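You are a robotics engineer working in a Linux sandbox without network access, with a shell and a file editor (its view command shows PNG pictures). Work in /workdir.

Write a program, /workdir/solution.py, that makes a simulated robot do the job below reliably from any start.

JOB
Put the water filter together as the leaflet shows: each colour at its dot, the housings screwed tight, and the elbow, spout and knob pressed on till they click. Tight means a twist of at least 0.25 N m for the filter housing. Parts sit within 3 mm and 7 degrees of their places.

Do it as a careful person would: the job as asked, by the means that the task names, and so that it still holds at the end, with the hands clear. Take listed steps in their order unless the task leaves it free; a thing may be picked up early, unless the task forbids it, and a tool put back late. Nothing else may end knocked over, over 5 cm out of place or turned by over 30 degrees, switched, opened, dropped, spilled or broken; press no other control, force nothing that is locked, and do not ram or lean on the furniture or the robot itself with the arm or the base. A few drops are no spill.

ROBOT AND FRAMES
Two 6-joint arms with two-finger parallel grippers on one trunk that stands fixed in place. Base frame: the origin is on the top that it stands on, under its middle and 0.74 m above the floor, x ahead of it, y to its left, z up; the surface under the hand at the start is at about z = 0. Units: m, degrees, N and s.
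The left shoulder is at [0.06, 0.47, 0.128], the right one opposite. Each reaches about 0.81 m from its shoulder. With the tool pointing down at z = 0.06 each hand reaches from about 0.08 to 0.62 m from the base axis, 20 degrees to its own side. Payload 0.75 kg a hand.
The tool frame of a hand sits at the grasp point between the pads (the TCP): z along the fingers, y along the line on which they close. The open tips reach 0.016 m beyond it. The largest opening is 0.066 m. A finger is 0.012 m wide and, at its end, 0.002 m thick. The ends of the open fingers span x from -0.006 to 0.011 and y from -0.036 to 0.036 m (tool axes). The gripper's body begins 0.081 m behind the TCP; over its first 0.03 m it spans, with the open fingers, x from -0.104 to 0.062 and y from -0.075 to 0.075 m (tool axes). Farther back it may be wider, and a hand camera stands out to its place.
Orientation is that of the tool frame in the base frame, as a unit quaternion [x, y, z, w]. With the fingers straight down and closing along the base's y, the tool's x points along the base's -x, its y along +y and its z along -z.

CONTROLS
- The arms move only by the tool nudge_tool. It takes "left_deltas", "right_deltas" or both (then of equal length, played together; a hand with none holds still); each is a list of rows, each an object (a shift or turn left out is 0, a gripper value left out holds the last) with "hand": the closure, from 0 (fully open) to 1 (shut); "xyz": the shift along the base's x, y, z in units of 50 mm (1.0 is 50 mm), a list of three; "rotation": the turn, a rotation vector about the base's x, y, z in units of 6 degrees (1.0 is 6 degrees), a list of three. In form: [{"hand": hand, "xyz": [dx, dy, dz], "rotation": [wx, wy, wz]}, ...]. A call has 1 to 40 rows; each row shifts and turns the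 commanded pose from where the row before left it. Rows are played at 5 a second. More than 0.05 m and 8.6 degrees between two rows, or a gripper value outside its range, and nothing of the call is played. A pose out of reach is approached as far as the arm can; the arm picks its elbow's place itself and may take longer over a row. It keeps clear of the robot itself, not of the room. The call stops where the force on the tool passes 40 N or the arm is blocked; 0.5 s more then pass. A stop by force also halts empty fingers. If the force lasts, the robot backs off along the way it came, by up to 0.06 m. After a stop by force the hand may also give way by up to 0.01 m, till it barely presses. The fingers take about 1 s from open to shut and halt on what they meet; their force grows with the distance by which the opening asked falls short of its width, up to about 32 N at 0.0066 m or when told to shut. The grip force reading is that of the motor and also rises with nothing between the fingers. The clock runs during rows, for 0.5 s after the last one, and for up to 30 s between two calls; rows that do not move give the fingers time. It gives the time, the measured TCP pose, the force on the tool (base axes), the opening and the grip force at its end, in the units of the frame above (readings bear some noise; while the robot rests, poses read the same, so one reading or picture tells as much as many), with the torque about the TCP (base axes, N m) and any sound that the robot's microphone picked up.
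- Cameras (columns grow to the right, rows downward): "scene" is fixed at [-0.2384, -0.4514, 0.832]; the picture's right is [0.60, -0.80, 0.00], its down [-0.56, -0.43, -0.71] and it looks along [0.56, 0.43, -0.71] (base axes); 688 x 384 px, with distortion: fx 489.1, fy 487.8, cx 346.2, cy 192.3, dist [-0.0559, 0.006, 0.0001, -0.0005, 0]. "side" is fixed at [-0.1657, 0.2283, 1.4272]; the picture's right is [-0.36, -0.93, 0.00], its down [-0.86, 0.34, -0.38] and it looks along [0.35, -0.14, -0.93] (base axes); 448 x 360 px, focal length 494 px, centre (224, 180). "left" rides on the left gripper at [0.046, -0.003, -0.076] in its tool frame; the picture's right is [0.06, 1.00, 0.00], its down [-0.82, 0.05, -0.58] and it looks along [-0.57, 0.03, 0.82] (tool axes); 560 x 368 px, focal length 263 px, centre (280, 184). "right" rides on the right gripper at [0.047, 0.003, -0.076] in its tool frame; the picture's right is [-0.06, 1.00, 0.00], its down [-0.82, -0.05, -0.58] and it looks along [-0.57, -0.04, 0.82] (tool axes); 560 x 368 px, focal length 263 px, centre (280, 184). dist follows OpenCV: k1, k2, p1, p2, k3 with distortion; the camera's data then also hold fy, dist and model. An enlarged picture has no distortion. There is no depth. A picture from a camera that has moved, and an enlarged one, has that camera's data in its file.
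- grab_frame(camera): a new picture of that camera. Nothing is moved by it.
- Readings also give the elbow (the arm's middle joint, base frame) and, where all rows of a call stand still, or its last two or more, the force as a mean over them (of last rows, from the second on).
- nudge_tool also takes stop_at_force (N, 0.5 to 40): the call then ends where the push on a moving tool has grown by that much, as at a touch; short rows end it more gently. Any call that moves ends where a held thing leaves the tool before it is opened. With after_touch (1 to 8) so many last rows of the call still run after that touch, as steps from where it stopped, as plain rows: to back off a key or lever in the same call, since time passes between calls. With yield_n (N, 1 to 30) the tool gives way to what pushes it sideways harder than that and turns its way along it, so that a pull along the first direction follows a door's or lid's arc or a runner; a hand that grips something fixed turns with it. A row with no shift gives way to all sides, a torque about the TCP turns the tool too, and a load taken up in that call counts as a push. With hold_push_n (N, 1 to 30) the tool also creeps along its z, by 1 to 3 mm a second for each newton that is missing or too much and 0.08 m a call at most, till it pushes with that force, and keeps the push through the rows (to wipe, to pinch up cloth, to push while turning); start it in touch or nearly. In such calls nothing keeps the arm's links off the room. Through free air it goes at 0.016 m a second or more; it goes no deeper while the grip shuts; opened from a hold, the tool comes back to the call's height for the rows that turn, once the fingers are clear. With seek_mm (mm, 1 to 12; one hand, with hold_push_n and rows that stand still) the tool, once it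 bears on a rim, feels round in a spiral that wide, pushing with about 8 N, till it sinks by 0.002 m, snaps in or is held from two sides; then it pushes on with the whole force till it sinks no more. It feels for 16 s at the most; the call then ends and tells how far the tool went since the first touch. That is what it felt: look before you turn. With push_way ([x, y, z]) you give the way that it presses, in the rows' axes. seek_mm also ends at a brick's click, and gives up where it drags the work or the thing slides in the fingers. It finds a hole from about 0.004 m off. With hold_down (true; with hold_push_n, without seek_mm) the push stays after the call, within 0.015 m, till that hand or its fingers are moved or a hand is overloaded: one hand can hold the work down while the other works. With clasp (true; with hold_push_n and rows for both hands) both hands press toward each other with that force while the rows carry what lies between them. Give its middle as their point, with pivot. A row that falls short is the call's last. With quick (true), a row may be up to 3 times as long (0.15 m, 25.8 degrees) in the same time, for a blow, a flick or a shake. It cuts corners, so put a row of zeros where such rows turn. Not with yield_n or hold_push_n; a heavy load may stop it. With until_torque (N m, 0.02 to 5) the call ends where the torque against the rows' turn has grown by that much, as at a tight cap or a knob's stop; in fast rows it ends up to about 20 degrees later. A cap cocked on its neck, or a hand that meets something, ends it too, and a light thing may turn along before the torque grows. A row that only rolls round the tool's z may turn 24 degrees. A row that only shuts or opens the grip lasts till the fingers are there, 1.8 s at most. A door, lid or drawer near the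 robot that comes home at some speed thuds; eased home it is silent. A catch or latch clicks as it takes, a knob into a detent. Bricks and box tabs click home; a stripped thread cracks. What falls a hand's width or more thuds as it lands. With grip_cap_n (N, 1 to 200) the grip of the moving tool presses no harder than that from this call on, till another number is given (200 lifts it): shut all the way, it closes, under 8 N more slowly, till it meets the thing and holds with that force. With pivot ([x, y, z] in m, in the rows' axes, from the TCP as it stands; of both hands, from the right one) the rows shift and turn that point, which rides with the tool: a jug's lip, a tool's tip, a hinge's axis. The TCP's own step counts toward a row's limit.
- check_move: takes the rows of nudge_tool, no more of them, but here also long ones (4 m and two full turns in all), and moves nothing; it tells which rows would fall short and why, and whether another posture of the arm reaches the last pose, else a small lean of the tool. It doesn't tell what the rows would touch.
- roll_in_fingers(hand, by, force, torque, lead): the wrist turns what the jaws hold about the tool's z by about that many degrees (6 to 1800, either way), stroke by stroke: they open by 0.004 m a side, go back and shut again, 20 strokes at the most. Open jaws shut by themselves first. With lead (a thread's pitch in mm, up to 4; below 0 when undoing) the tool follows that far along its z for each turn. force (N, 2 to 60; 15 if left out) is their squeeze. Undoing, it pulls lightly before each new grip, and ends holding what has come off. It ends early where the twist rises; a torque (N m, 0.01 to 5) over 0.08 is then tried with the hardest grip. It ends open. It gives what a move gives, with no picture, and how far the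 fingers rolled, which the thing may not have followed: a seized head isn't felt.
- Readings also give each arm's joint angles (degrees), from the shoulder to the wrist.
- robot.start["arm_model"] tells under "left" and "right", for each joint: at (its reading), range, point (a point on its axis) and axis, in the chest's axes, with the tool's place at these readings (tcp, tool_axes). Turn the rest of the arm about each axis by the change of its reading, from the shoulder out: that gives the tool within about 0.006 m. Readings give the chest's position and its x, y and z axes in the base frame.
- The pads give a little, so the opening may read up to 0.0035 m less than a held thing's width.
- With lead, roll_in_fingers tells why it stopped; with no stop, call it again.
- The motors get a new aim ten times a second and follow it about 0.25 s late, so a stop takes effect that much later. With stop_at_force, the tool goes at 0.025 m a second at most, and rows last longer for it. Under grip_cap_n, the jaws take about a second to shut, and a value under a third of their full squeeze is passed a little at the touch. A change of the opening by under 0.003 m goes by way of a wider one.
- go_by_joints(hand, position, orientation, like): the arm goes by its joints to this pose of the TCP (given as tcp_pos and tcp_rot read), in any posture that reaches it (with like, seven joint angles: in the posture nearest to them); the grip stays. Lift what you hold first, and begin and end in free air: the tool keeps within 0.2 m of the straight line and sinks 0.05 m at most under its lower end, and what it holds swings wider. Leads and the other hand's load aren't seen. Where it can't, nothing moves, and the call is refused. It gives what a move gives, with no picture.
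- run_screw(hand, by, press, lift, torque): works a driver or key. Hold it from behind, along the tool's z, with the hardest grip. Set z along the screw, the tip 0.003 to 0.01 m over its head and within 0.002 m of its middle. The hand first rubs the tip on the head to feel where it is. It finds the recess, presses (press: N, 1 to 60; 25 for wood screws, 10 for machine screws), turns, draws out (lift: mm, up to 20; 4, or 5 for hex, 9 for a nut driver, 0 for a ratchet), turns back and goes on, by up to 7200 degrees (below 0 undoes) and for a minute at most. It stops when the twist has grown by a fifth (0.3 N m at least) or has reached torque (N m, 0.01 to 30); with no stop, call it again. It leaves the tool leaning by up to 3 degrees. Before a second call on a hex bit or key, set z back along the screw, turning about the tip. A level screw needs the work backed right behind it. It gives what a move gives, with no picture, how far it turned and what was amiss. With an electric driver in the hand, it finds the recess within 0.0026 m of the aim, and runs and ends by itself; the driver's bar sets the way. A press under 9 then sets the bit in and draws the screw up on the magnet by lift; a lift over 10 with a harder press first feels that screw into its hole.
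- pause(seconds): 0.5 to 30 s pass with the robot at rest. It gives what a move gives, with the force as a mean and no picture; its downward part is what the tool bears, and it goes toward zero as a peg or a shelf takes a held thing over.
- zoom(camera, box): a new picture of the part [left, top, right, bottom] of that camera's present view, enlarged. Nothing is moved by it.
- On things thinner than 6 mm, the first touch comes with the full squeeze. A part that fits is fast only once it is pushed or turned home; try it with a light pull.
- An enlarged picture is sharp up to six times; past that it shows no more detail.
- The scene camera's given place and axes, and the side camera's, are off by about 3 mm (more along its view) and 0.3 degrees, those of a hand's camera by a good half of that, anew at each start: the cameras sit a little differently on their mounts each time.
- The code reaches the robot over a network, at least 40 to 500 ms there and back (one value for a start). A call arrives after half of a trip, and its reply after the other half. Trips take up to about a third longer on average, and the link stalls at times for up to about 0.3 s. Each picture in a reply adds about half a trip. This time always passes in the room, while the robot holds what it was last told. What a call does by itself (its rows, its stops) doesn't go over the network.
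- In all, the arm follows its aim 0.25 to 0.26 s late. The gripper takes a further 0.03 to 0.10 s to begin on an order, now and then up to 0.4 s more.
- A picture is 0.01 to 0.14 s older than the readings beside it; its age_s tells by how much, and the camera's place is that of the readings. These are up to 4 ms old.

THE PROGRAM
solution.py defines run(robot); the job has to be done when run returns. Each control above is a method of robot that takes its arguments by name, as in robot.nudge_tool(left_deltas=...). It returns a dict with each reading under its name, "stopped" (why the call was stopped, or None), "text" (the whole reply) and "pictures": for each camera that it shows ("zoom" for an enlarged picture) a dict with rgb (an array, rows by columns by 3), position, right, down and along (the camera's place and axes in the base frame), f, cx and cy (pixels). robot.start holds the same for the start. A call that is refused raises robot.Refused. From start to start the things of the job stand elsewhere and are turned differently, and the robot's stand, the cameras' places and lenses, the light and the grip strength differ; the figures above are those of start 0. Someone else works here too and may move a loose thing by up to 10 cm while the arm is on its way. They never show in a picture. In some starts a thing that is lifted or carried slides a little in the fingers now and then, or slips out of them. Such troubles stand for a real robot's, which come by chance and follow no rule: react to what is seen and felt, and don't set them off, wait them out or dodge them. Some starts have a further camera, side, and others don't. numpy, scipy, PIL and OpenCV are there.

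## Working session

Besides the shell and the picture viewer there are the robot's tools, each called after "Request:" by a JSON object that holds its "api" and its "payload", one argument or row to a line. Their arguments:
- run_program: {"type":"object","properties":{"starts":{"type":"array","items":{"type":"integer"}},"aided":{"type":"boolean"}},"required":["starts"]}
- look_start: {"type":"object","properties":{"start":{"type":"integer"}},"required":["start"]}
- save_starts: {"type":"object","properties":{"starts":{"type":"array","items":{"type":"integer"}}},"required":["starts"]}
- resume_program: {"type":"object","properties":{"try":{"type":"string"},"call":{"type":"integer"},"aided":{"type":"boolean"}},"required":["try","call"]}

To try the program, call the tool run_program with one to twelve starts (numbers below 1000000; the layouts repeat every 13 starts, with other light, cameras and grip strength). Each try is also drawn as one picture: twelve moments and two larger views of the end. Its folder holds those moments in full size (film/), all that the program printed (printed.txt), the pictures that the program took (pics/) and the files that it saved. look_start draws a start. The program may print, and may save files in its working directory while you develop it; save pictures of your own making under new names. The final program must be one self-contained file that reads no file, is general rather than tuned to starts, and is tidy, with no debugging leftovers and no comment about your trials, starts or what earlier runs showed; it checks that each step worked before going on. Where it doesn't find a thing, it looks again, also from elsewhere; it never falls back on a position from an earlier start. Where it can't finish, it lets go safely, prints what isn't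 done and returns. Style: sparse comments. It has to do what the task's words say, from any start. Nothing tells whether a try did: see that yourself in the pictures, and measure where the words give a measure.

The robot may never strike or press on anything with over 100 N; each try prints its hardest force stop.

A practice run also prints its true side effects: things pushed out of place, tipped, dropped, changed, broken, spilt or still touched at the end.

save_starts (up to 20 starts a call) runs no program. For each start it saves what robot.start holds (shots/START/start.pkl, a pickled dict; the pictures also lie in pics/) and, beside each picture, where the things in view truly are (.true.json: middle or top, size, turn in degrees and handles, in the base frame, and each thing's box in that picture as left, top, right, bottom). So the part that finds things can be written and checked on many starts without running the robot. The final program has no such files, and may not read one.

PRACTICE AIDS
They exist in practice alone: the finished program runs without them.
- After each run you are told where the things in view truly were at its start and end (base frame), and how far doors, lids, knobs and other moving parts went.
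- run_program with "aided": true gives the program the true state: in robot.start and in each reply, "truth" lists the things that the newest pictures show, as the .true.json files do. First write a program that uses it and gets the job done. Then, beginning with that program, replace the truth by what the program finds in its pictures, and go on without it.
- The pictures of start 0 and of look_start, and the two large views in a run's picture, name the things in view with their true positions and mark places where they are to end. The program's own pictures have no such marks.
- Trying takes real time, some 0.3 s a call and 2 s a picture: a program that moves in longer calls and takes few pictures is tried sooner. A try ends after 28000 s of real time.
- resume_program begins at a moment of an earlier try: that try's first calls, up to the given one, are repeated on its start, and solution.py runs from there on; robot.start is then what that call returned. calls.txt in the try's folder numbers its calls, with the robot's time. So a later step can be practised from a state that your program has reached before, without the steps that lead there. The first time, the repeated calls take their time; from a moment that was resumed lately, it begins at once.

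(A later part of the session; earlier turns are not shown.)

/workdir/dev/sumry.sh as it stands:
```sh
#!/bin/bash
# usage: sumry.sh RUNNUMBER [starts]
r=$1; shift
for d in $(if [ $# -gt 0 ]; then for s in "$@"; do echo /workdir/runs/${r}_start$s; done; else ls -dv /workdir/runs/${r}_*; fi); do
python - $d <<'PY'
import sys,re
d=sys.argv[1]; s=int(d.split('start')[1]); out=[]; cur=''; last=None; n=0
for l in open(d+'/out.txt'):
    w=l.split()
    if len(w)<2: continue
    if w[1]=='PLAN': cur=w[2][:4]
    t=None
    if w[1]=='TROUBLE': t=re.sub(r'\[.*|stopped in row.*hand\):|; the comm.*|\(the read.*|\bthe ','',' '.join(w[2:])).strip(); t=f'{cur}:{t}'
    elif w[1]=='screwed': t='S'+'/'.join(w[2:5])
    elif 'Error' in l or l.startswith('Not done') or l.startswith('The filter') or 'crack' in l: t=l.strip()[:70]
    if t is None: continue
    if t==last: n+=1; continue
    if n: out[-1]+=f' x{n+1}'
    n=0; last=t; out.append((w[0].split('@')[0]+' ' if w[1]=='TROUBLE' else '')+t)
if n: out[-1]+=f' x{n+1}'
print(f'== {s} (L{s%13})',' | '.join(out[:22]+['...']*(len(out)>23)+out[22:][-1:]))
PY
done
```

```bash
cd /workdir/dev; cat src/a_geom.py src/b_shapes.py
```

```text
"""Assembles the water filter: finds each part, fits a model to its edges, and sets it in its place."""
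import contextlib
import functools
import itertools

import cv2
import numpy as np
from scipy.spatial.transform import Rotation

cv2.setNumThreads(1)

MM = 1e-3
DEG = np.pi / 180
UP = np.array([0.0, 0.0, 1.0])
norm = np.linalg.norm


class Trouble(Exception):
    """A step did not go as it should."""


# ---------------------------------------------------------------- geometry

def pose(R=None, p=(0, 0, 0)):
    T = np.eye(4)
    T[:3, 3] = p
    if R is not None:
        T[:3, :3] = R
    return T


def inv(T):
    return pose(T[:3, :3].T, -T[:3, :3].T @ T[:3, 3])


def apply(T, points):
    return np.asarray(points) @ T[:3, :3].T + T[:3, 3]


def moved(T, shift):
    return pose(T[:3, :3], T[:3, 3] + shift)


def rot(vector):
    return cv2.Rodrigues(np.asarray(vector, float))[0]


def rot_y(angle):
    c, s = np.cos(angle), np.sin(angle)
    return np.array([[c, 0, s], [0, 1, 0], [-s, 0, c]])


def rot_z(angle):
    c, s = np.cos(angle), np.sin(angle)
    return np.array([[c, -s, 0], [s, c, 0], [0, 0, 1]])


def rot_vector(R):
    return Rotation.from_matrix(R).as_rotvec()


def exp_pose(x):
    return pose(rot(x[3:]), x[:3])


def log_pose(T):
    return np.r_[T[:3, 3], rot_vector(T[:3, :3])]


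def unit(v):
    return v / (norm(v, axis=-1, keepdims=True) + 1e-12)


def angle_between(a, b):
    return np.arccos(np.clip(unit(a) @ unit(b), -1, 1))


def heading(v):
    return np.arctan2(v[1], v[0])


def wrap(angle):
    return (angle + np.pi) % (2 * np.pi) - np.pi


def tipped(azimuth, tilt):
    """Rotation that leans z, and with it x, by tilt toward the azimuth."""
    return rot_z(azimuth) @ rot_y(tilt)


def downward(azimuth, pitch):
    """Tool orientation: fingers down, leaning by pitch toward the azimuth of the tool's -x."""
    return rot_z(azimuth) @ rot_y(np.pi - pitch)


def circle(count):
    a = np.linspace(0, 2 * np.pi, count, endpoint=False)
    return np.c_[np.cos(a), np.sin(a), 0 * a]


def along(a, b, count):
    return a + np.outer((np.arange(count) + 0.5) / count, np.subtract(b, a))


# ---------------------------------------------------------------- models

ANY = (np.nan,) * 3
TABLE, WOOD, PLATE, GREY = (120, 120, 122), (128, 99, 70), (184, 181, 174), (112, 112, 113)
BLACK, WHITE, BLUE, NAVY, RED = (36, 35, 34), (200, 195, 184), (42, 84, 150), (52, 74, 118), (142, 42, 32)
YELLOW, GREEN, ORANGE, BRASS = (182, 151, 37), (55, 133, 56), (183, 94, 31), (150, 112, 36)


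class Shape:
    """Upright cones (x, y, z0, z1, r0, r1, bore, colour), a box and a bent tube; given in mm.
    A fit that scores under least, or from close by under close, is not this shape."""

    def __init__(self, cones=(), box=None, tube=None, colour=ANY, least=0.45, close=0.38):
        self.given = list(cones), box, list(tube or ())
        self.colour, self.least, self.close = np.array(colour, float), least, close
        self.cones = np.array([c[:7] for c in cones], float).reshape(-1, 7) * MM
        self.tints = np.array([c[7] if len(c) > 7 else colour for c in cones], float).reshape(-1, 3)
        self.box = None if box is None else np.array(box) * MM
        self.tube = np.zeros((0, 4)) if tube is None else np.array(tube) * MM
        hull = [[x, y, z] + r * circle(16) for x, y, z0, z1, r0, r1, _ in self.cones for z, r in ((z0, r0), (z1, r1))]
        hull += [self.tube[:, :3] + np.outer(self.tube[:, 3], d) for d in np.r_[np.eye(3), -np.eye(3)]]
        if box is not None:
            hull.append(np.array(list(itertools.product((-1, 1), (-1, 1), (0, 1)))) * self.box)
        self.hull = np.vstack(hull)
        self.height = self.cones[:, 3].max() if box is None else self.box[2]
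        self.radius = self.cones[:, 4:6].max() if box is None else norm(self.box[:2])
        self.middle, self.two_ended = np.array([0, 0, self.height / 2]), (self.cones[:, 6] > 0).all()
        self.reach = norm(self.hull - self.middle, axis=1).max()
        self.slide = min(0.3 * self.height, 0.015)  # how far it may slide down in the fingers

    def joined(self, part, T):
        """This shape with an upright part at T; what the part encloses is left out."""
        cones, box, tube = self.given
        x, y, z = T[:3, 3] / MM
        cones = [c for c in cones if np.hypot(c[0] - x, c[1] - y) > 1 or c[2] < z - 0.1 or c[3] > z + part.height / MM
                 or c[4] < part.cones[0, 6] / MM or c[4] > part.radius / MM]
        cones += [(x, y, z + c[2], z + c[3], *c[4:7], tint) for c, tint in zip(part.given[0], part.tints)]
        return Shape(cones, box, tube + (placed(T, part.tube) / MM).tolist() or None, self.colour)

    def cast(self, origin, rays, up):
        """Depth and shaded colour of the first surface along each ray."""
        depth, colour = np.full(len(rays), np.inf), np.zeros((len(rays), 3))
        rows = np.arange(len(rays))

        def take(t, rise, tints):
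            i = t.argmin(1)
            near = t[rows, i] < depth
            depth[near] = t[rows, i][near]
            colour[near] = (tints[i] * (0.64 + 0.36 * rise[rows, i])[:, None])[near]

        with np.errstate(all='ignore'):
            if len(self.cones):
                x, y, z0, z1, r0, r1, bore = self.cones.T
                ox, oy, (dx, dy, dz) = origin[0] - x, origin[1] - y, rays.T[:, :, None]
                flat, cross, off = dx * dx + dy * dy, ox * dx + oy * dy, ox * ox + oy * oy
                slope = (r1 - r0) / (z1 - z0)
                r = r0 + slope * (origin[2] - z0)
                a, b = flat - (slope * dz) ** 2, cross - r * slope * dz
                t = (-b - np.sqrt(b * b - a * (off - r * r))) / a
                z = origin[2] + t * dz
                rise = ((ox + t * dx) * up[0] + (oy + t * dy) * up[1]) / r0 - slope * up[2]
                take(np.where((z > z0) & (z < z1) & (t > 0), t, np.inf), rise / np.hypot(1, slope), self.tints)
                above = origin[2] > z1
                t = (np.where(above, z1, z0) - origin[2]) / dz
                spot = np.hypot(ox + t * dx, oy + t * dy)
                hit = (spot < np.where(above, r1, r0)) & (t > 0)
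                inner = (-cross + np.sqrt(cross * cross - flat * (off - bore * bore))) / flat
                z = origin[2] + inner * dz
                t = np.where(spot < bore, np.where((z > z0) & (z < z1), inner, np.inf), t)
                take(np.where(hit, t, np.inf), np.where(spot < bore, -0.8, np.where(above, up[2], -up[2])), self.tints)
            if len(self.tube):
                centres, r = self.tube[:, :3] - origin, self.tube[:, 3]
                a, b = (rays * rays).sum(1)[:, None], rays @ centres.T
                t = (b - np.sqrt(b * b - a * ((centres * centres).sum(1) - r * r))) / a
                take(np.where(t > 0, t, np.inf), 0 * b + 0.2, np.tile(self.colour if self.box is None else ANY, (len(r), 1)))
            if self.box is not None:
                low, high = (self.box * [-1, -1, 0] - origin) / rays, (self.box - origin) / rays
                enter = np.minimum(low, high)
                t = enter.max(1)
                t = np.where((t > 0) & (t < np.maximum(low, high).min(1)), t, np.inf)
                take(t[:, None], 1.0 * (enter.argmax(1) == 2)[:, None], self.colour[None])
        return depth, colour

    def outline(self, origin):
        """Points and tangents of all lines that may show as edges from the origin."""
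        points, tangents, rims = [], [], set()

        def line(a, b, count):
            points.append(along(a, b, count))
            tangents.append(np.tile(unit(b - a), (count, 1)))

        ring = circle(24 if self.box is not None else 36)
        for x, y, z0, z1, r0, r1, bore in self.cones:
            rims |= {(x, y, z1, r1), (x, y, z1, bore)}
            if z1 - z0 > 0.5 * MM:
                rims |= {(x, y, z0, r0), (x, y, z0, bore)}
            if z1 - z0 > 3 * MM:
                to = origin - [x, y, z0]
                spread = np.arccos(np.clip((r0 + (r1 - r0) * to[2] / (z1 - z0)) / norm(to[:2]), -1, 1))
                for a in (heading(to) + spread, heading(to) - spread):
                    out = rot_z(a)[:, 0]
                    line([x, y, z0] + r0 * out, [x, y, z1] + r1 * out, int(np.clip((z1 - z0) / r0 * 5, 1, 14)))
        for x, y, z, r in sorted(rims):
            if r > 0:
                points.append([x, y, z] + r * ring)
                tangents.append(ring[:, [1, 0, 2]] * [-1, 1, 0])
        if len(self.tube):
            way = unit(np.gradient(self.tube[:, :3], axis=0))
            out = unit(np.cross(way, self.tube[:, :3] - origin)) * self.tube[:, 3:]
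            points += [self.tube[:, :3] + out, self.tube[:, :3] - out]
            tangents += [way, way]
        if self.box is not None:
            corners = self.box * [[1, 1, 1], [-1, 1, 1], [-1, -1, 1], [1, -1, 1]]
            for a, b in zip(corners, np.roll(corners, 1, 0)):
                for drop in (0, self.box[2]) if not len(self.cones) else (0,):
                    line(a + 0.04 * (b - a) - drop * UP, b + 0.04 * (a - b) - drop * UP, int(20 * norm(b - a) / self.box[:2].sum()))
        return np.vstack(points), np.vstack(tangents)


BOSSES = [np.array([x, 31.0, 27.0]) * MM for x in (-85, 0, 85)]
DOTS = [(GREEN, -72, -42, 5.6), (ORANGE, 72, -42, 5.6), (BLUE, 85, -10, 6.8), ((45, 45, 45), 0, -10, 6.8)]


def base_shape():
    cones = [(x, y, 27, 27.2, r, r, 0, colour) for colour, x, y, r in DOTS] + [(0, -42, 27, 39.7, 4.7, 4.7, 0, BRASS)]
    for x in (-85, 0, 85):
        cones += [(x, 31, 27, 38, 22.5, 22.5, 0, GREY), (x, 31, 38, 39.5, 22.5, 21, 0, GREY),
                  (x, 31, 39.5, 60.8, 5.85, 5.85, 0, GREY), (x, 31, 60.8, 62, 5.85, 4.65, 0, GREY)]
    cones += [(x, -42, 27, 42.2, 11.7, 11.3, 7.4, GREY) for x in (-100, 100)]
    return Shape(cones, box=(134.1, 69.2, 27), colour=PLATE)


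def drum(radius, z0, z1, bore=0, low=0, high=0):
    """A cylinder whose lower and upper edges may be chamfered, as are then those of its bore."""
    profile = [(z0, radius - low), (z0 + low, radius), (z1 - high, radius), (z1, radius - high)]
    return [(0, 0, a, b, ra, rb, bore and bore + abs(ra - rb)) for (a, ra), (b, rb) in zip(profile, profile[1:]) if b > a]


def spout_neck():
    arc = [(24 - 24 * np.cos(a), 0, 87 + 24 * np.sin(a), 4) for a in np.linspace(0, np.pi, 24)]
    return [(0, 0, z, 4) for z in np.linspace(41, 84, 15)] + arc + [(48, 0, z, 4) for z in (84, 81, 78)]


BASE = base_shape()
BOARD = Shape(box=(150, 400, 12), colour=WOOD)
LEAFLET = Shape(box=(148.5, 209, 2), colour=(200, 197, 190))
SHAPES = {
    'seal': Shape(drum(27.5, 0, 5, 23.1, 0.9, 0.9), colour=BLACK, least=0.32, close=0.25),
    'washer': Shape(drum(15, 0, 6, 6.4, 1, 1), colour=RED, least=0.28),
    'sediment cartridge': Shape(drum(18, 0, 61.8, 6.5), colour=WHITE),
    'carbon cartridge': Shape(drum(18, 0, 61.8, 6.5), colour=BLACK, close=0.25),
    'mineral cartridge': Shape(drum(18, 0, 61.8, 6.5), colour=BLUE, least=0.33),
    'cap': Shape(drum(21.9, 0, 12, 0, 0.8, 0.8), colour=YELLOW, least=0.33),
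    'housing': Shape(drum(27, 0, 11.7) + [(0, 0, 11.7, 70.5, 27, 27, 0, ANY)] + drum(27, 70.5, 89, high=2), colour=NAVY),
    'flow limiter': Shape(drum(7, 0, 17.8, 2.5), colour=GREEN, least=0.28),
    'check valve': Shape(drum(7, 0, 17.8, 2.5), colour=ORANGE, least=0.28),
    'elbow': Shape(drum(16.5, 0, 38, high=3), tube=[(x, 0, 32, 5) for x in np.linspace(18, 35, 8)], colour=WHITE),
    'spout': Shape(drum(16.5, 0, 38, high=3), tube=spout_neck(), least=0.52),
    'knob': Shape([(0, 0, 0, 18, 13.8, 14, 0, (70, 64, 58)), (0, 0, 18, 20, 14, 12, 0, (44, 43, 42))], colour=BLACK, close=0.25),
}
MOUTHS = {'knob': 5.5, 'cap': 18.5}  # radii (mm) of the hollows by which alone these parts' ends differ


def flipped(shape, T):
    return T @ pose(None, UP * shape.height) @ np.diag([1.0, -1, -1, 1])


class Thing:
    def __init__(self, kind, T):
        self.kind, self.T = kind, T
        self.shape = {'base': BASE, 'board': BOARD, 'leaflet': LEAFLET}.get(kind) or SHAPES[kind]
        self.score = 0.0

    def at(self, T):
        twin = Thing(self.kind, T)
        twin.shape = self.shape
        return twin

    @property
    def centre(self):
        return apply(self.T, self.shape.middle)

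    @property
    def axis(self):
        return self.T[:3, 2]

    def cast(self, origin, rays):
        return self.shape.cast(apply(inv(self.T), origin), rays @ self.T[:3, :3], self.T[2, :3])


def cast(things, origin, rays):
    """Depth, colour and the index of the thing that each ray meets first (-1: none)."""
    depth, colour, which = np.full(len(rays), np.inf), np.full((len(rays), 3), np.nan), np.full(len(rays), -1)
    ways = unit(rays)
    for i, thing in enumerate(things):
        to = thing.centre - origin
        near = np.flatnonzero(to @ to - np.maximum(ways @ to, 0) ** 2 < thing.shape.reach ** 2)
        if len(near):
            t, c = thing.cast(origin, rays[near])
            first = t < depth[near]
            depth[near[first]], colour[near[first]], which[near[first]] = t[first], c[first], i
    table = (which < 0) & (rays[:, 2] < -1e-3)
    depth[table], colour[table] = -origin[2] / rays[table, 2], TABLE
    return depth, colour, which
```

```bash
cd /workdir/dev; cat src/c_kin.py src/d_view.py; cat ds.py ed.py build.sh rr.py
```

```text
# ---------------------------------------------------------------- the arms' geometry

SIDES = ('left', 'right')
SHOULDER = {'left': np.array([0.06, 0.47, 0.128]), 'right': np.array([0.06, -0.47, 0.128])}
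UPPER, FORE, HAND = np.array([0.06, 0, 0.3]), 0.3, 0.1997
JOINT_LOW = np.array([-170, -100, 22, -170, 14, -170]) * DEG
JOINT_HIGH = np.array([170, 66, 168, 170, 122, 170]) * DEG
FOOT = 0.113, 0.082  # radius and height
OPEN = 0.066
TIP = np.array([0.0025, 0, 0.016])


def chain(side, q):
    """Poses of the upper arm, the forearm and the tool."""
    upper = pose(rot_z(q[0]) @ rot_y(q[1]), SHOULDER[side])
    fore = pose(upper[:3, :3] @ rot_y(q[2]) @ rot_z(q[3]), apply(upper, UPPER))
    R = fore[:3, :3] @ rot_y(q[4]) @ rot_z(q[5])
    return upper, fore, pose(R, apply(fore, UP * FORE) + R[:, 2] * HAND)


def joint_axes(links):
    upper, fore, tool = links
    wrist = apply(fore, UP * FORE)
    return (np.array([upper[:3, 3]] * 2 + [fore[:3, 3]] * 2 + [wrist] * 2),
            np.array([UP, upper[:3, 1], upper[:3, 1], fore[:3, 2], fore[:3, 1], tool[:3, 2]]))


def joints_for(side, T):
    w = T[:3, 3] - T[:3, 2] * HAND - SHOULDER[side]
    d, length, crook = norm(w), norm(UPPER), np.arctan2(UPPER[0], UPPER[2])
    a = np.arccos(np.clip((length ** 2 + d * d - FORE ** 2) / (2 * length * d), -1, 1))
    b = np.arccos(np.clip((d * d - length ** 2 - FORE ** 2) / (2 * FORE * length), -1, 1))
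    q = [heading(w), np.arctan2(norm(w[:2]), w[2]) - a - crook, b + crook]
    M = (rot_z(q[0]) @ rot_y(q[1] + q[2])).T @ T[:3, :3]
    return np.array(q + [heading(M[:, 2]), np.arccos(np.clip(M[2, 2], -1, 1)), np.arctan2(M[2, 1], -M[2, 0])])


def gravity_torque(side, q):
    links = chain(side, q)
    points, axes = joint_axes(links)
    torque = np.zeros(6)
    for mass, link, spot, n in zip((0.8, 0.9, 0.9), links, (UPPER / 2, UP * FORE / 2, (-0.012, 0, -0.11)), (2, 4, 6)):
        lever = apply(link, spot) - points[:n]
        torque[:n] += 9.8 * mass * (axes[:n, 1] * lever[:, 0] - axes[:n, 0] * lever[:, 1])
    return torque


def mirrored(rows):
    return np.array([(x, s * y, z, r) for x, y, z, r in rows for s in ((1, -1) if y else (1,))], float) * MM


# Spheres (x, y, z, r) that cover the links; the fingers' y counts outward from their pads.
UPPER_BALLS = mirrored([(0, 22, z, 34) for z in (120, 180, 240, 295)] + [(60, 22, 300, 36)])
FORE_BALLS = mirrored([(0, 0, z, 46) for z in (50, 110, 170, 230, 295)])
HAND_BALLS = mirrored([(0, 0, z, 42) for z in (-190, -160, -130)] + [(x, y, -97, 17) for x in (-16, 14) for y in (0, 30, 60)]
                      + [(x, 12, z, 17) for x, z in ((-55, -118), (-86, -98), (-86, -122))] + [(48, 0, -82, 16), (32, 0, -98, 14)])
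FINGER_BALLS = mirrored([(x, 1.2, 14.8, 1.2) for x in (-1.6, 2.5, 6.6)] + [(x, 2.6, 7, 2.2) for x in (-3.2, 2.5, 7.8)]
                        + [(x, 4.4, -3, 3) for x in (-6, 2, 10)] + [(x, 6.8, -15, 4) for x in (-9, 2, 12)]
                        + [(x, 9.5, -28, 5.5) for x in (-12, 13)] + [(x, 13, -43, 9) for x in (-14, 0, 16)]
                        + [(x, 17, -63, 14) for x in (-11, 13)])
FINGER_HULLS = [np.array(h) * MM for h in (
    [(8, -0.6, 17), (-3, -0.6, 17), (8, 2.5, 17), (-24, 4, -45), (24, 4, -45), (25, 18, -45), (-24, 18, -45)],
    [(x, y, z) for x, z in ((23, -32), (29, -41), (-5, -45), (20, -60), (-24, -70)) for y in (2, 34)])]


def finger_balls(gap):
    return FINGER_BALLS + np.outer(np.sign(FINGER_BALLS[:, 1]), [0, gap / 2, 0, 0])


def placed(T, balls):
    return np.c_[apply(T, balls[:, :3]), balls[:, 3]]


def arm_balls(side, q, gap):
    upper, fore, tool = chain(side, q)
    return np.vstack([placed(upper, UPPER_BALLS), placed(fore, FORE_BALLS), placed(tool, HAND_BALLS),
                      placed(tool, finger_balls(gap))])


class Calibration:
    """Kalman filter for what the readings miss: joint offsets, sag, camera mounts; and the base's place."""

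    def __init__(self):
        names = ('left', 'right', 'scene', 'side')
        self.camera = {name: slice(6 * i, 6 * i + 6) for i, name in enumerate(names)}
        self.offset = {'left': slice(24, 30), 'right': slice(30, 36)}
        self.sag = {'left': slice(36, 40), 'right': slice(40, 44)}
        self.base = slice(44, 47)
        self.x = np.zeros(47)
        self.x[36:44] = np.tile([-0.02, -0.14, -0.2, -0.27], 2) * DEG
        self.P = np.diag(np.r_[np.tile([1.5 * MM] * 3 + [0.25 * DEG] * 3, 2),
                               np.tile([2.5 * MM] * 2 + [5 * MM] + [0.3 * DEG] * 3, 2),
                               np.full(12, 2.5 * DEG), np.tile([0.03, 0.08, 0.15, 0.2], 2) * DEG, 1, 1, 1] ** 2)

    def bend(self, side, q, x=None):
        x = self.x if x is None else x
        return x[self.offset[side]] + np.r_[0, x[self.sag[side]], 0] * gravity_torque(side, q)

    def tool(self, side, q, x=None):
        return chain(side, q + self.bend(side, q, x))[2]

    def base_pose(self, x=None):
        bx, by, yaw = (self.x if x is None else x)[self.base]
        return pose(rot_z(yaw), (bx, by, BOARD.height))

    def free_base(self, T, spread):
        self.x[self.base] = T[0, 3], T[1, 3], heading(T[:3, 0])
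        self.P[self.base, :] = self.P[:, self.base] = 0
        self.P[self.base, self.base] = np.diag([spread, spread, spread / 0.1]) ** 2

    def loosen_base(self, spread):
        self.P[self.base, self.base] += np.diag([spread, spread, spread / 0.15]) ** 2

    def update(self, error, noise, states, gate=np.inf):
        """Drives error(x) to zero; returns False, and changes nothing, if it is too unlikely."""
        states = np.r_[tuple(states)]
        x = self.x
        for _ in range(3):
            e = error(x)
            J = np.zeros((len(e), len(x)))
            for i in states:
                J[:, i] = (error(x + 1e-5 * (np.arange(len(x)) == i)) - e) / 1e-5
            S = J @ self.P @ J.T + noise
            K = self.P @ J.T @ np.linalg.inv(S)
            innovation = e + J @ (self.x - x)
            x, last = self.x - K @ innovation, x
            if norm(x - last) < 2e-3:
                break
        self.surprise = innovation @ np.linalg.solve(S, innovation)
        if self.surprise > gate:
            return False
        self.x, self.P = x, self.P - K @ S @ K.T
        return True


# ---------------------------------------------------------------- pictures and edge fitting

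def tint(rgb):
    light = np.log(rgb + 10)
    return light - light.mean(-1, keepdims=True)


def likeness(rgb, colour, shades=(-0.3, 0.25)):
    """0 to 1: how well rgb passes for the colour, within that range of log brightness; 1 for an unknown colour."""
    colour = np.asarray(colour, np.float32)
    light = np.log((rgb.max(-1) + 8) / (colour.max(-1) + 8))
    shade = np.clip(light, *shades)
    r, g, b = np.moveaxis(np.log(rgb + 10), -1, 0)
    r0, g0, b0 = np.moveaxis(np.log(colour * np.exp(shade)[..., None] + 10), -1, 0)
    u, v = r0 - g0 + 1e-3, b0 - g0
    du, dv, size = r - g - u, b - g - v, np.hypot(u, v)
    deep, hue = (du * u + dv * v) / size, (du * v - dv * u) / size
    like = np.exp(-0.5 * ((deep / (0.13 + 0.14 * size)) ** 2 + (hue / (0.13 + 0.06 * size)) ** 2 + ((light - shade) / 0.22) ** 2))
    return np.nan_to_num(like, nan=1.0)


def evidence(rgb, colour):
    """0 to 1 for each pixel: its likeness to the colour, or without one, how sharp a line it lies on."""
    if colour.max() < 50:
        return np.clip((78 - rgb.max(2)) / 30, 0, 1)
    if np.isnan(colour[0]):
        light = np.log(cv2.GaussianBlur(rgb.max(2), (0, 0), 0.8) + 10)
        return np.clip(np.abs(light - cv2.GaussianBlur(light, (0, 0), 2)) / 0.06 - 0.3, 0, 1)
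    return likeness(rgb, colour, (-0.1, 0.5) if colour.min() > 150 else (-0.6, 0.2))


class View:
    """A picture without distortion, with the pixels that the robot hides and the camera's corrected pose."""

    def __init__(self, picture, camera, calibration, mount=None):
        rgb = np.asarray(picture['rgb'])
        self.f, self.centre = picture['f'], np.array([picture['cx'], picture['cy']]) - 0.5
        if 'dist' in picture:
            def matrix(fy):
                return np.array([[self.f, 0, self.centre[0]], [0, fy, self.centre[1]], [0, 0, 1]])
            rgb = cv2.undistort(rgb, matrix(picture.get('fy', self.f)), np.array(picture['dist'], float), None, matrix(self.f))
        self.rgb, self.gain = np.ascontiguousarray(rgb), np.ones(3, np.float32)
        self.size = np.array(rgb.shape[1::-1])
        self.hidden, self.maps = np.zeros(rgb.shape[:2], np.uint8), {}
        u, _, v = np.linalg.svd(np.array([picture['right'], picture['down'], picture['along']]).T)
        self.given = pose(u @ v, picture['position'])
        self.camera, self.calibration, self.mount = camera, calibration, mount
        self.q = None if mount is None else joints_for(camera, self.given @ inv(mount))
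        self.refresh()

    def pose_for(self, x):
        given = self.given if self.q is None else self.calibration.tool(self.camera, self.q, x) @ self.mount
        return given @ exp_pose(x[self.calibration.camera[self.camera]])

    def refresh(self):
        self.T = self.pose_for(self.calibration.x)
        self.origin = self.T[:3, 3]

    def project(self, points):
        p = (points - self.origin) @ self.T[:3, :3]
        return p[..., :2] / np.maximum(p[..., 2:], 1e-3) * self.f + self.centre, p[..., 2]

    def rays(self, uv):
        return np.concatenate([(uv - self.centre) / self.f, np.ones(uv.shape[:-1] + (1,))], -1) @ self.T[:3, :3].T

    def on_level(self, uv, z):
        rays = self.rays(uv)
        return self.origin + rays * (z - self.origin[2]) / np.minimum(rays[..., 2:], -1e-3)

    def sample(self, uv):
        uv = uv.astype(np.float32)
        flat = uv.reshape(len(uv), -1, 2)
        rgb = cv2.remap(self.rgb, flat, None, cv2.INTER_LINEAR, borderMode=cv2.BORDER_REPLICATE)
        return rgb.reshape(uv.shape[:-1] + (3,)) * self.gain

    def shows(self, uv):
        inside = ((uv > 3) & (uv < self.size - 4)).all(-1)
        at = np.clip(uv, 0, self.size - 1).astype(int)
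        return inside & (self.hidden[at[..., 1], at[..., 0]] == 0)

    def hide_balls(self, balls):
        uv, depth = self.project(balls[:, :3])
        for spot, z, r in zip(uv, depth, balls[:, 3]):
            if z > 1.5 * r and np.abs(spot).max() < 1e4:
                cv2.circle(self.hidden, tuple(spot.astype(int).tolist()), int((1.15 * r + 0.004) * self.f / z), 1, -1)

    def hide_fingers(self, gap):
        tool = self.calibration.tool(self.camera, self.q)
        for hull, sign in itertools.product(FINGER_HULLS, (1, -1)):
            uv, _ = self.project(apply(tool, (hull + [0, gap / 2, 0]) * [1, sign, 1]))
            cv2.fillConvexPoly(self.hidden, cv2.convexHull(uv.astype(np.int32)), 1)

    def covered(self, things, colour=None):
        """1 where the robot or a known thing is; given a colour, the base counts only where it might pass for that."""
        mask = self.hidden.copy()
        for thing in things:
            uv, depth = self.project(apply(thing.T, thing.shape.hull))
            if thing.kind == 'board' or depth.max() < 0.03 or (depth.min() < 0.01 and thing.kind != 'leaflet'):
                continue
            margin = int(min(0.006 * self.f / depth.max(), 12)) + 2
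            if thing.kind == 'base' and colour is not None:
                uv = np.mgrid[1:self.size[1]:3, 1:self.size[0]:3][::-1].transpose(1, 2, 0).astype(float)
                _, rgb, which = cast([thing], self.origin, self.rays(uv).reshape(-1, 3))
                rgb = np.nan_to_num(rgb).reshape(*uv.shape[:2], 3).astype(np.float32)
                alike = ((evidence(rgb, colour) > 0.2) | (rgb.max(2) == 0)) & (which.reshape(uv.shape[:2]) == 0)
                mask |= cv2.dilate(cv2.resize(alike.astype(np.uint8), tuple(self.size.tolist())), np.ones((margin, margin), np.uint8))
            else:
                hull = cv2.convexHull(np.clip(uv, -2e4, 2e4).astype(np.int32))
                cv2.fillConvexPoly(mask, hull, 1)
                cv2.polylines(mask, [hull], True, 1, margin)
        return mask

    def evidence(self, colour):
        key = str(colour)
        if key not in self.maps:
            step = 2 if colour.max() > 50 else 1
            small = cv2.resize(self.rgb, None, fx=1 / step, fy=1 / step, interpolation=cv2.INTER_AREA) * self.gain
            self.maps[key] = cv2.resize((255 * evidence(small, colour)).astype(np.uint8), tuple(self.size.tolist()))
        return self.maps[key] / np.float32(255)

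    def balance(self, things):
        """Takes out colour cast and exposure, by the table, the board and the base's plate."""
        uv = np.mgrid[6:self.size[0]:14, 6:self.size[1]:14].reshape(2, -1).T.astype(float)
        uv = uv[self.shows(uv)]
        rays = self.rays(uv)
        depth, colour, which = cast(things, self.origin, rays)
        spot = self.origin + rays * np.minimum(depth, 9)[:, None]
        flat = (spot[:, 0] > 0) & (spot[:, 0] < 0.56) & (np.abs(spot[:, 1]) < 0.55) & (spot[:, 2] < 0.0125)
        self.gain[:] = 1
        seen = self.sample(uv) + 1
        known = flat | (norm(colour - PLATE, axis=1) < 1)
        for _ in range(2 * (known.sum() > 12)):
            warm = seen[flat, 0] * self.gain[0] > 1.42 * seen[flat, 2] * self.gain[2]
            colour[flat] = np.where(warm[:, None], WOOD, TABLE)
            ratio = np.log(colour[known] / seen[known])
            light = ratio.mean(1, keepdims=True)
            self.gain[:] = np.exp(np.median(ratio - light, 0) + np.percentile(light, 40))


class Edges:
    """The edge points that a thing should show in a view, each with the colours to its two sides."""

    def __init__(self, view, thing, others):
        self.view, self.twist_shows = view, thing.shape.box is not None or len(thing.shape.tube) > 0
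        points, tangents = thing.shape.outline(apply(inv(thing.T), view.origin))
        uv, depth = view.project(apply(thing.T, points))
        way = unit(view.project(apply(thing.T, points + 1e-4 * tangents))[0] - uv)
        normal = np.c_[way[:, 1], -way[:, 0]]
        self.scale = view.f / max(np.median(depth), 0.03)
        keep = (depth > 0.03) & view.shows(uv) & view.shows(uv + 3 * normal) & view.shows(uv - 3 * normal)
        points, uv, depth, normal = points[keep], uv[keep], depth[keep], normal[keep]
        step = max(1.0, self.scale * 0.4 * MM)
        rays = view.rays(uv + np.array([-0.3, 0.3, -2, 2])[:, None, None] * step * normal).reshape(-1, 3)
        t, colour, which = cast([thing] + others, view.origin, rays)
        t, colour, own = t.reshape(4, -1), colour.reshape(4, -1, 3), which.reshape(4, -1) == 0
        contrast = colour[1] - colour[0]
        rim = own[0] != own[1]
        fold = own[0] & own[1] & ((norm(contrast, axis=1) > 30) | (np.isnan(colour[0, :, 0]) != np.isnan(colour[1, :, 0])))
        fold &= ~(norm(colour[3] - colour[2] - contrast, axis=1) > 0.45 * norm(contrast, axis=1))
        keep = (rim | fold) & (np.abs(np.minimum(t[0], t[1]) - depth) < 0.006)
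        keep &= ~(rim & (norm(contrast, axis=1) < 12) & (colour[0].max(1) < 60))
        self.points, self.uv, self.normal, self.rim = points[keep], uv[keep], normal[keep], rim[keep]
        self.colours, self.own = colour[2:, keep].astype(np.float32), own[2:, keep]
        self.gain, self.shades, self.shaded = 1.0, (-0.6, 0.35), len(self) > 7 and np.median(depth) < 0.17
        if self.shaded:  # by the hand itself
            seen = view.sample(self.uv + np.array([-3, 3])[:, None, None] * step * self.normal).max(-1)
            expected = np.nan_to_num(self.colours.max(-1), nan=100)
            self.gain, self.shades = np.clip(np.percentile(expected, 75) / (np.percentile(seen, 75) + 1), 1, 2), (-0.9, 0.35)

    def __len__(self):
        return len(self.points)

    def match(self, a, b, rows=slice(None)):
        """0 to 1: how well the colours a and b, seen to the two sides, suit each edge."""
        expected, own, a, b = self.colours[:, rows, None], self.own[:, rows, None], a * self.gain, b * self.gain
        want, got = expected[1] - expected[0], b - a
        strong, size = norm(want, axis=-1), norm(got, axis=-1)
        same_way = np.clip((want * got).sum(-1) / (strong * size + 1), 0, 1) ** 2
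        score = np.minimum(1, size / np.clip(np.nan_to_num(0.4 * strong), 14, 36)) * np.where(strong > 50, same_way, 1)
        for seen, colour, mine in zip((a, b), expected, own):
            least = np.where(mine, 0.05, 0.6)
            score = score * (least + (1 - least) * np.sqrt(likeness(seen, colour, self.shades)))
        if self.shaded:
            (a, b), (a0, b0) = tint(np.array([a, b])), tint(expected)
            right = [np.where(mine, (norm(c0, axis=-1) > 0.45) * np.clip(((c * unit(c0)).sum(-1) - 0.6 * norm(c, axis=-1)) / 0.08, 0, 1), 1)
                     for c, c0, mine in zip((a, b), (a0, b0), own)]
            change = ((b - a) * unit(b0 - a0)).sum(-1) / (0.35 * norm(b0 - a0, axis=-1) + 0.05)
            change = np.where(norm(b0 - a0, axis=-1) > 0.4, change, size / 30 * own.all(0))
            score = np.fmax(score, np.clip(change, 0, 1) * right[0] * right[1])
        return score

    def best_shift(self, reach):
        """The shift in the picture, within reach (m), under which the edges match best."""
        step = max(1.5, reach * self.scale / 8)
        span = np.arange(-8, 9) * min(step, reach * self.scale / 8)
        shifts = np.stack(np.meshgrid(span, span), -1).reshape(-1, 2)
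        rows = slice(None, None, len(self) // 70 + 1)
        uv, across = self.uv[rows, None] + shifts, self.normal[rows, None] * step
        scores = self.match(self.view.sample(uv - across), self.view.sample(uv + across), rows).mean(0)
        return shifts[scores.argmax()], scores.max()

    def search(self, T, shift, reach):
        """Looks across each edge for the best match within reach (px)."""
        self.uv = self.view.project(apply(T, self.points))[0] + shift
        step = max(1.0, reach / 9, 0.25 * MM * self.scale)
        count = int(np.ceil(reach / step))
        offsets = np.arange(-count - 2, count + 3) * step
        seen = self.view.sample(self.uv[:, None] + offsets[:, None] * self.normal[:, None])
        slope = norm(seen[:, 3:-1] - seen[:, 1:-3], axis=-1)
        score = self.match(seen[:, :-4], seen[:, 4:]) * np.minimum(1, 0.3 + slope / (norm(seen[:, 4:] - seen[:, :-4], axis=-1) + 1))
        score[:, 1:-1] *= (slope[:, 1:-1] >= slope[:, :-2]) & (slope[:, 1:-1] > slope[:, 2:])
        offsets, rows = offsets[2:-2], np.arange(len(self))
        i = 1 + (score * np.exp(-0.7 * (offsets / reach) ** 2))[:, 1:-1].argmax(1)
        a, b, c = slope[rows, i - 1], slope[rows, i], slope[rows, i + 1]
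        found = offsets[i] + step * np.clip(0.5 * (a - c) / (a - 2 * b + c - 1e-6), -0.6, 0.6)
        self.target = (self.uv * self.normal).sum(1) + found
        self.weight = score[rows, i] * (score[rows, i] > 0.15)

    def linearise(self, T, pivot):
        """Misses (px), and their change with a shift of T and a turn about the pivot, in T's own axes."""
        uv, depth = self.view.project(apply(T, self.points))
        pull = np.c_[self.normal * self.view.f, -((uv - self.view.centre) * self.normal).sum(1)] / depth[:, None]
        pull = pull @ self.view.T[:3, :3].T @ T[:3, :3]
        return self.target - (uv * self.normal).sum(1), np.c_[pull, np.cross(self.points - pivot, pull) * [1, 1, self.twist_shows]]


FREE = np.array([0.03, 0.03, 0.03, 0.3, 0.3, 0.3])
LEVEL = np.array([0.03, 0.03, 0.0005, 0.003, 0.003, 0.3])


def fit(thing, views, others, reach, spread=FREE, anchor=None, axes=np.eye(3), doubt=1e-6, hunt=0.0, make=Edges):
    """Moves the thing, by up to reach, onto its edges in the views; sets its score and returns the information
    about its pose. It may stray from the anchor by spread, along and about the axes; each view by doubt."""
    pivot = thing.shape.middle
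    anchor = (thing.T if anchor is None else anchor) @ pose(None, pivot)
    turn = np.kron(np.eye(2), axes.T @ thing.T[:3, :3])
    prior = turn.T @ np.diag(1 / np.asarray(spread) ** 2) @ turn
    info, thing.score, thing.edges = np.zeros((6, 6)), 0.0, []
    offsets = {view: np.zeros(2) for view in views}
    for stage, share in enumerate((1, 0.7, 0.4, 0.2, 0)):
        if stage in (0, 2, 4):
            sets = [e for e in (make(view, thing, others) for view in views) if len(e) > 7]
        if not sets:
            return info
        for e in sets:
            if hunt and stage == 0:
                offsets[e.view] = e.best_shift(hunt)[0]
            e.blur = max(1.0, 0.45 * MM * e.scale)
            e.reach = max(reach * share * e.scale, 2 + e.blur)
            e.search(thing.T, offsets[e.view], e.reach)
        for _ in range(3):
            info, pull, links = np.zeros((6, 6)), np.zeros(6), []
            for e in sets:
                miss, J = e.linearise(thing.T, pivot)
                e.miss = miss - e.normal @ offsets[e.view]
                weight = e.weight / (1 + (e.miss / (0.3 * e.reach)) ** 2) ** 2 / (0.3 * e.reach) ** 2
                rows = np.c_[J, miss, e.normal]
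                sums = (rows.T * weight) @ rows
                links.append(np.linalg.solve(sums[7:, 7:] + np.eye(2) / (doubt * e.scale) ** 2, sums[7:, :7]))
                sums = sums[:6, :7] - sums[:6, 7:] @ links[-1]
                info, pull = info + sums[:, :6], pull + sums[:, 6]
            middle = thing.T @ pose(None, pivot)
            step = np.linalg.solve(info + prior, pull + prior @ log_pose(inv(middle) @ anchor))
            thing.T = middle @ exp_pose(step) @ pose(None, -pivot)
            for e, link in zip(sets, links):
                offsets[e.view] = link[:, 6] - link[:, :6] @ step
    for e in sets:
        e.hits = (e.weight * np.exp(-0.5 * (e.miss / e.blur) ** 2)).sum()
    thing.edges, thing.score = sets, sum(e.hits for e in sets) / (sum(map(len, sets)) + 5 * len(views))
    return info


class FingerEdges(Edges):
    """The outline of the open fingers' ends, in the tool's frame."""

    def __init__(self, view, tool, others):
        corners = np.array([(17.3, 9.8, -20), (7.2, 0.3, 16), (-2.2, 0, 16), (-14.7, 3.2, -20)]) * MM + [0, tool.gap / 2 + 0.5 * MM, 0]
        points, normals = [], []
        for sign in (1, -1):
            ends = corners * [1, sign, 1]
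            uv = view.project(apply(tool.T, ends))[0]
            for i, count in enumerate((14, 10, 14)):
                way = unit(uv[i + 1] - uv[i])
                normal = np.array([way[1], -way[0]])
                points.append(along(ends[i], ends[i + 1], count + 2)[1:-1])
                normals.append(np.tile(normal * np.sign(normal @ (uv[i] - uv.mean(0))), (count, 1)))
        self.view, self.points, self.normal, self.scale = view, np.vstack(points), np.vstack(normals), view.f / 0.1
        self.twist_shows = True

    def match(self, a, b, rows=slice(None)):
        return np.clip((b.max(-1) - a.max(-1) - 15) / 35, 0, 1) * (a.max(-1) < 75)


from sol import *
import pickle, glob, json, time
from mont import mont
np.set_printoptions(suppress=True,linewidth=220,precision=3)
def dataset(s):
    rig,views=pickle.load(open(glob.glob(f'/workdir/runs/00[89]_start{s}/state.pkl')[0],'rb'))
    for t in rig.things(): t.shape=Thing(t.kind,t.T).shape
    for v in views: v.refresh()
    return rig,views
def truth(s):
    out={}
    for f in glob.glob(f'/workdir/shots/{s%13}/pics/*.true.json'):
        for t in json.load(open(f))['things']: out[tuple(t['centre'])]=t
    return list(out.values())
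def show(v,things=(),k=1,box=None):
    im=np.clip(v.rgb*v.gain,0,255).astype(np.uint8)[:,:,::-1].copy()
    x0=y0=0
    if box is not None:
        x0,y0,x1,y1=[int(b) for b in box]; im=cv2.copyMakeBorder(im,400,400,400,400,cv2.BORDER_CONSTANT)[y0+400:y1+400,x0+400:x1+400]
    im=cv2.resize(im,None,fx=k,fy=k,interpolation=cv2.INTER_CUBIC)
    for t in things:
        for e in getattr(t,'edges',[]):
            if e.view is v:
                for u,w,m in zip(e.uv,e.weight,e.miss):
                    cv2.circle(im,tuple(((u-[x0,y0]+.5)*k-.5).round().astype(int).tolist()),1,(0,255,0) if w>.4 and abs(m)<e.blur*1.3 else (0,255,255) if w>0 and abs(m)<e.blur*1.3 else (0,0,255),-1)
    return im
def crop(v,t,size=200,dots=True,grow=1.5):
    uv,z=v.project(t.centre); r=grow*t.shape.reach*v.f/z
    r=min(r,380); uv=np.clip(uv,0,v.size)
    return cv2.resize(show(v,[t] if dots else [],size/(2*r),(uv[0]-r,uv[1]-r,uv[0]+r,uv[1]+r)),(size,size))
import glob
def sub(a,b,n=1):
    hits=[(f,open(f).read()) for f in sorted(glob.glob('/workdir/dev/src/*.py'))]
    c=sum(s.count(a) for f,s in hits); assert c==n,(a[:80],c)
    for f,s in hits:
        if a in s: open(f,'w').write(s.replace(a,b))
#!/bin/bash
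cat /workdir/dev/src/[a-z]_*.py > /workdir/dev/sol.py
grep -v '#D$' /workdir/dev/sol.py > /workdir/dev/release.py
import sys,harness,numpy as np
R=harness.records('/workdir/runs/'+sys.argv[1]); side=sys.argv[4] if len(sys.argv)>4 else 'left'
for i in range(int(sys.argv[2]),min(int(sys.argv[3])+1,len(R))):
    name,k,r=R[i]
    if name in('zoom','grab_frame'): continue
    rows=k.get(side+'_deltas',[]); s=np.sum([x.get('xyz',[0,0,0]) for x in rows],0)*50 if rows else ''
    print(i,name,len(rows),s,{a:b for a,b in k.items() if 'deltas' not in a},[x['hand'] for x in rows if 'hand' in x][:1],r['clock'],r[side+'_tcp_pos'],r[side+'_force'],r[side+'_wrist_torque'],r[side+'_finger_gap'],r[side+'_grip_force'],r['stopped'],{a:b for a,b in r.items() if not a.startswith(('left','right','chest')) and a not in('pictures','text','clock','stopped')})
```

```bash
cd /workdir/dev; ./sumry.sh 037; cd ../runs/037_start13; grep -v ' trim \|  low \|  turn\|^ck' out.txt | awk -F@ '$1>=1690 && $1<=1960' | cut -c1-200
```

```text
== 13 (L0) 150 seal:seal is not where it was | 345 wash:washer is not in its seat | 415 wash:washer is not where it was | 601 wash:washer is not in its seat x2 | 1165 hous:right arm was stopped:  held thing left tool | S0.55/0/13.00 | S0.43/0/5.00 | S0.39/0/4.00 | 1730 elbo:elbow does not go in x3 | 2113 elbo:no flow limiter is to be seen x5 | 2707 elbo:left arm was stopped:  force on tool passed its limit at 40 N | 2804 elbo:left arm falls short | 2861 elbo:elbow does not go in x2 | 3072 elbo:left arm falls short | 3196 elbo:elbow does not go in x3 | 3374 elbo:left arm was stopped:  held thing left tool | Not done: elbow, knob
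== 14 (L1) 249 wash:left arm was stopped:  held thing left tool | 324 wash:washer is not in its seat x2 | 745 wash:no washer is to be seen | S0.48/0/5.00 | S0.62/0/-4.00 | S0.35/0/4.00 | The filter is put together.
== 16 (L3) 104 seal:left arm was stopped:  held thing left tool | S0.52/0/-0.00 | S0.37/0/1.00 | 874 hous:housing is not where it was | S0.54/0/-2.00 | The filter is put together.
== 17 (L4) 220 wash:washer is not where it was | 466 mine:left arm was stopped:  held thing left tool | 591 mine:no mineral cartridge is to be seen x11 | Not done: mineral cartridge, cap, cap, cap, housing, housing, housing,
== 18 (L5) 139 seal:left arm was stopped:  held thing left tool | S0.38/0/10.00 | S0.58/0/-9.00 | S0.57/0/-13.00 | The filter is put together.
== 19 (L6) 309 wash:washer is not in its seat | S0.50/0/8.00 | 729 hous:housing is not where it was | S0.46/0/5.00 | 858 hous:right arm was stopped:  held thing left tool | 875 hous:housing is not where it was x10 | 1602 hous:no housing is to be seen | 1759 hous:no washer is to be seen x8 | 2841 hous:no seal is to be seen x4 | 3357 hous:no washer is to be seen x3 | Not done: washer, mineral cartridge, cap, housing, flow limiter, check
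== 20 (L7) S0.58/0/-0.00 | S0.55/0/1.00 | S0.46/0/4.00 | The filter is put together.
== 21 (L8) S0.37/0/10.00 | S0.54/0/-18.00 | S0.43/0/4.00 | 1154 spou:right arm was stopped:  held thing left tool | 1176 spou:spout is not where it was x2 | The filter is put together.
== 22 (L9) S0.50/0/5.00 | S0.49/0/10.00 | S0.53/0/-1.00 | 1114 spou:spout is not where it was | The filter is put together.
== 23 (L10) 489 cap:cap is not where it was | S0.37/0/13.00 | S0.39/0/1.00 | 840 hous:housing is not where it was x10 | 1539 hous:no housing is to be seen x2 | Not done: housing, flow limiter, check valve, elbow, spout, knob
== 24 (L11) 362 sedi:sediment cartridge is not where it was | S0.36/0/1.00 | 784 hous:left arm was stopped:  held thing left tool | 922 hous:no grip on housing is within reach x3 | S0.47/0/5.00 | 1127 hous:no grip on housing is within reach x7 | 1614 hous:no housing is to be seen x3 | Not done: housing, flow limiter, check valve, elbow, spout, knob
== 25 (L12) S0.52/0/5.00 | S0.40/0/5.00 | S0.52/0/5.00 | 1141 knob:knob does not go in x2 | The filter is put together.
1697@1731 enter 14.03 [1.,-1.2,26.2] 0.92 [-2.5,3.3,22.8]
1699@1731[260] held elbow 0.58 [1.5,0.4,-6.1] [-0.,-2.5,2.4]
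1702@1734[261] held elbow 0.55 [0.1,-0.3,-0.2] [-1.,-0.1,0.7]
1702@1734[262] base 0.52 10.37 [-0.,0.6,1.1] [0.41,0.022,-1.591]
1710@1740 enter 7.52 [1.3,-1.4,19.7] 0.76 [-1.9,2.3,11.9]
1712@1740[263] held elbow 0.54 [-0.7,0.1,1.] [0.446,-1.488,0.107]
1715@1742[264] held elbow 0.54 [0.697,-0.016,-1.107] [-0.,1.7,1.]
1715@1742[265] base 0.60 8.24 [-0.1,0.6,0.5] [0.409,0.022,-1.59]
1723@1750 enter 7.92 [1.5,-0.8,20.1] 1.07 [-2.,2.2,14.4]
1725@1750[266] held elbow 0.55 [0.1,0.1,-0.1] [-0.1,-0.,0.]
1726@1751 ASTRAY [2.,-0.7,8.9] [-0.1,0.1,-0.] [-0.4,-0.7,-2.3]
1730@1752[267] held elbow 0.57 [-0.,-0.2,0.1] [-0.4,-0.2,-1.9]
1730@1752[268] base 0.64 6.19 [-0.,0.6,-0.] [0.41,0.022,-1.594]
1730@1752 TROUBLE the elbow does not go in [369.6,125.,91.9,31.4] [378.9,-461.7,292.7,46.5]
1734@1757[269] held elbow 0.41 [-0.5,-0.6,1.7] [0.3,-0.4,3.6]
1751@1777[270] base 0.69 9.51 [-0.5,-0.1,0.4] [0.409,0.021,-1.594]
1752@1777[271] seated check valve 0.34 [-0.6,-0.2,-0.9] [-1.,0.1,-0.]
1752@1777 DONE check valve
1756@1782[272] base 0.67 3.35 [-0.1,0.4,0.5] [0.409,0.021,-1.593]
1757@1782[273] seated flow limiter 0.36 [-0.4,-0.,-0.9] [-0.1,2.2,0.]
1757@1782 DONE flow limiter
1757@1782 PLAN elbow [-100.,-42.] left True 1.06 22.00 22.00 [438.9,260.4,31.]
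1761@1786[274] sight elbow 0.61 [-0.7,1.7,3.] z 15.02 tilt 0.56
1764@1787[275] sight elbow 0.57 [0.2,0.2,-1.] z 14.07 tilt 0.29
1767@1791 grip 0.17 [0.277,-1.038,0.182] [0.7,-1.8,0.6] gap 31.80 23.50
1771@1795[276] held elbow 0.57 [0.225,0.155,-0.577] [-0.7,2.1,0.2]
1771@1795[277] base 0.52 10.55 [0.2,0.8,-0.3] [0.41,0.021,-1.59]
1782@1804 enter 12.14 [1.4,-1.2,24.3] 0.12 [-3.9,4.,23.6]
1784@1804[278] held elbow 0.59 [-0.1,0.3,-0.] [0.1,0.3,1.9]
1785@1806 ASTRAY [-8.6,0.8,-11.2] [-0.6,-2.1,0.4] [0.2,-0.4,3.7]
1789@1807[279] held elbow 0.60 [0.1,-0.3,0.] [0.4,0.,2.9]
1789@1807[280] base 0.47 6.16 [0.1,0.3,0.9] [0.41,0.022,-1.591]
1802@1818 enter 11.16 [1.3,-1.3,23.4] 1.26 [-2.3,3.2,24.9]
1804@1818[281] held elbow 0.59 [-0.1,-0.,0.2] [0.1,0.5,1.]
1805@1820 ASTRAY [-8.5,1.7,-10.7] [-1.3,-1.9,0.2] [-0.6,1.1,3.1]
1809@1821[282] held elbow 0.59 [0.1,-0.1,-0.1] [-0.1,0.1,-0.3]
1809@1821[283] base 0.49 4.81 [0.2,0.4,0.5] [0.41,0.022,-1.59]
1821@1831 enter 11.26 [1.1,-1.6,23.5] 0.77 [-2.9,4.3,23.1]
1823@1831[284] held elbow 0.58 [-0.5,0.1,0.6] [0.1,-0.2,0.4]
1824@1833 ASTRAY [-7.4,1.3,-10.7] [-0.9,-1.8,-0.] [-1.2,1.,1.8]
1828@1834[285] held elbow 0.61 [0.26,0.018,-0.382] [-0.2,0.3,1.4]
1828@1834[286] base 0.49 3.79 [0.,0.4,0.9] [0.411,0.022,-1.59]
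1840@1844 enter 11.10 [1.4,-1.1,23.3] 1.42 [-3.5,4.,25.5]
1842@1844[287] held elbow 0.59 [0.351,-0.084,-0.313] [0.1,0.4,-0.9]
1843@1846 ASTRAY [-7.2,1.6,-11.] [-1.2,-2.,0.3] [-0.4,1.2,2.2]
1847@1847[288] held elbow 0.62 [-0.1,-0.,0.1] [-0.1,-0.1,-1.]
1847@1847[289] base 0.50 4.27 [-0.1,0.3,0.2] [0.41,0.022,-1.59]
1847@1847 TROUBLE the elbow does not go in [372.9,119.6,94.1,31.8] [377.5,-460.3,288.7,65.6]
1851@1853[290] held elbow 0.44 [0.1,-0.1,-0.3] [-0.2,1.1,-0.6]
1867@1873[291] base 0.67 12.11 [-0.3,-0.,0.4] [0.409,0.021,-1.594]
1868@1873[292] seated check valve 0.37 [-0.5,-0.2,-1.2] [-0.8,0.1,-0.]
1868@1873 DONE check valve
1872@1878[293] base 0.68 4.50 [-0.,0.3,0.8] [0.409,0.02,-1.592]
1873@1878[294] seated flow limiter 0.33 [-0.3,-0.4,-2.2] [0.208,0.51,-0.004]
1873@1878 DONE flow limiter
1873@1878 PLAN spout [100.,-42.] right True 0.83 15.58 15.00 [188.9,-312.6,18.3]
1878@1887[295] sight spout 0.70 [-1.2,0.3,-1.5] z -2.25 tilt 0.16
1881@1888[296] sight spout 0.75 [-0.1,-0.2,-0.1] z -2.30 tilt 0.20
1886@1894 grip -0.69 [0.845,0.352,-0.696] [0.1,0.8,-1.] gap 32.40 23.90
1890@1901[297] held spout 0.86 [-2.,0.1,2.7] [0.2,0.5,0.1]
1890@1901[298] base 0.48 8.45 [0.1,0.2,0.9] [0.409,0.021,-1.595]
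1901@1912 enter -1.16 [0.4,-0.,11.] 0.72 [-0.4,-0.8,0.7]
1903@1912[299] held spout 0.82 [0.1,0.1,-0.1] [0.1,0.1,-0.2]
1906@1914 press [1.,-0.6,4.1] [-0.3,-1.7,0.9]
1907@1915 press [0.726,-0.788,0.465] [0.3,-2.3,1.7]
1908@1916 HEARD snap
1908@1916 press [1.284,-1.16,-1.037] [-3.1,-4.5,4.8]
1911@1919[300] base 0.60 6.73 [-0.5,0.1,0.2] [0.409,0.021,-1.597]
1912@1919[301] seated spout 0.75 [0.7,0.6,-2.5] [-0.1,-0.3,0.4]
1912@1919 DONE spout
1912@1919 PLAN elbow [-100.,-42.] left True 0.95 10.00 10.00 [481.7,300.,31.]
1917@1926[302] sight elbow 0.67 [-0.9,-0.8,2.4] z 14.42 tilt 0.88
1920@1928[303] sight elbow 0.58 [0.2,0.4,-0.4] z 14.03 tilt 1.31
1926@1933 grip -0.66 [1.373,0.15,-0.629] [-0.6,1.,-2.7] gap 31.30 23.80
1930@1938[304] held elbow 0.39 [-0.,0.2,-0.3] [-0.,0.6,-2.]
1932@1940 peek
1932@1940[305] base 0.51 5.09 [0.1,0.1,-0.4] [0.409,0.021,-1.596]
1935@1942[306] held elbow 0.42 [-0.1,0.,0.1] [0.3,0.2,-1.7]
1945@1952 enter 12.10 [1.2,-1.1,24.3] 0.32 [-3.8,3.1,24.4]
1947@1952[307] held elbow 0.49 [0.1,-0.2,4.5] [-0.1,-10.7,-0.7]
1950@1953[308] held elbow 0.48 [-0.8,0.2,1.3] [-0.5,2.6,-3.9]
```

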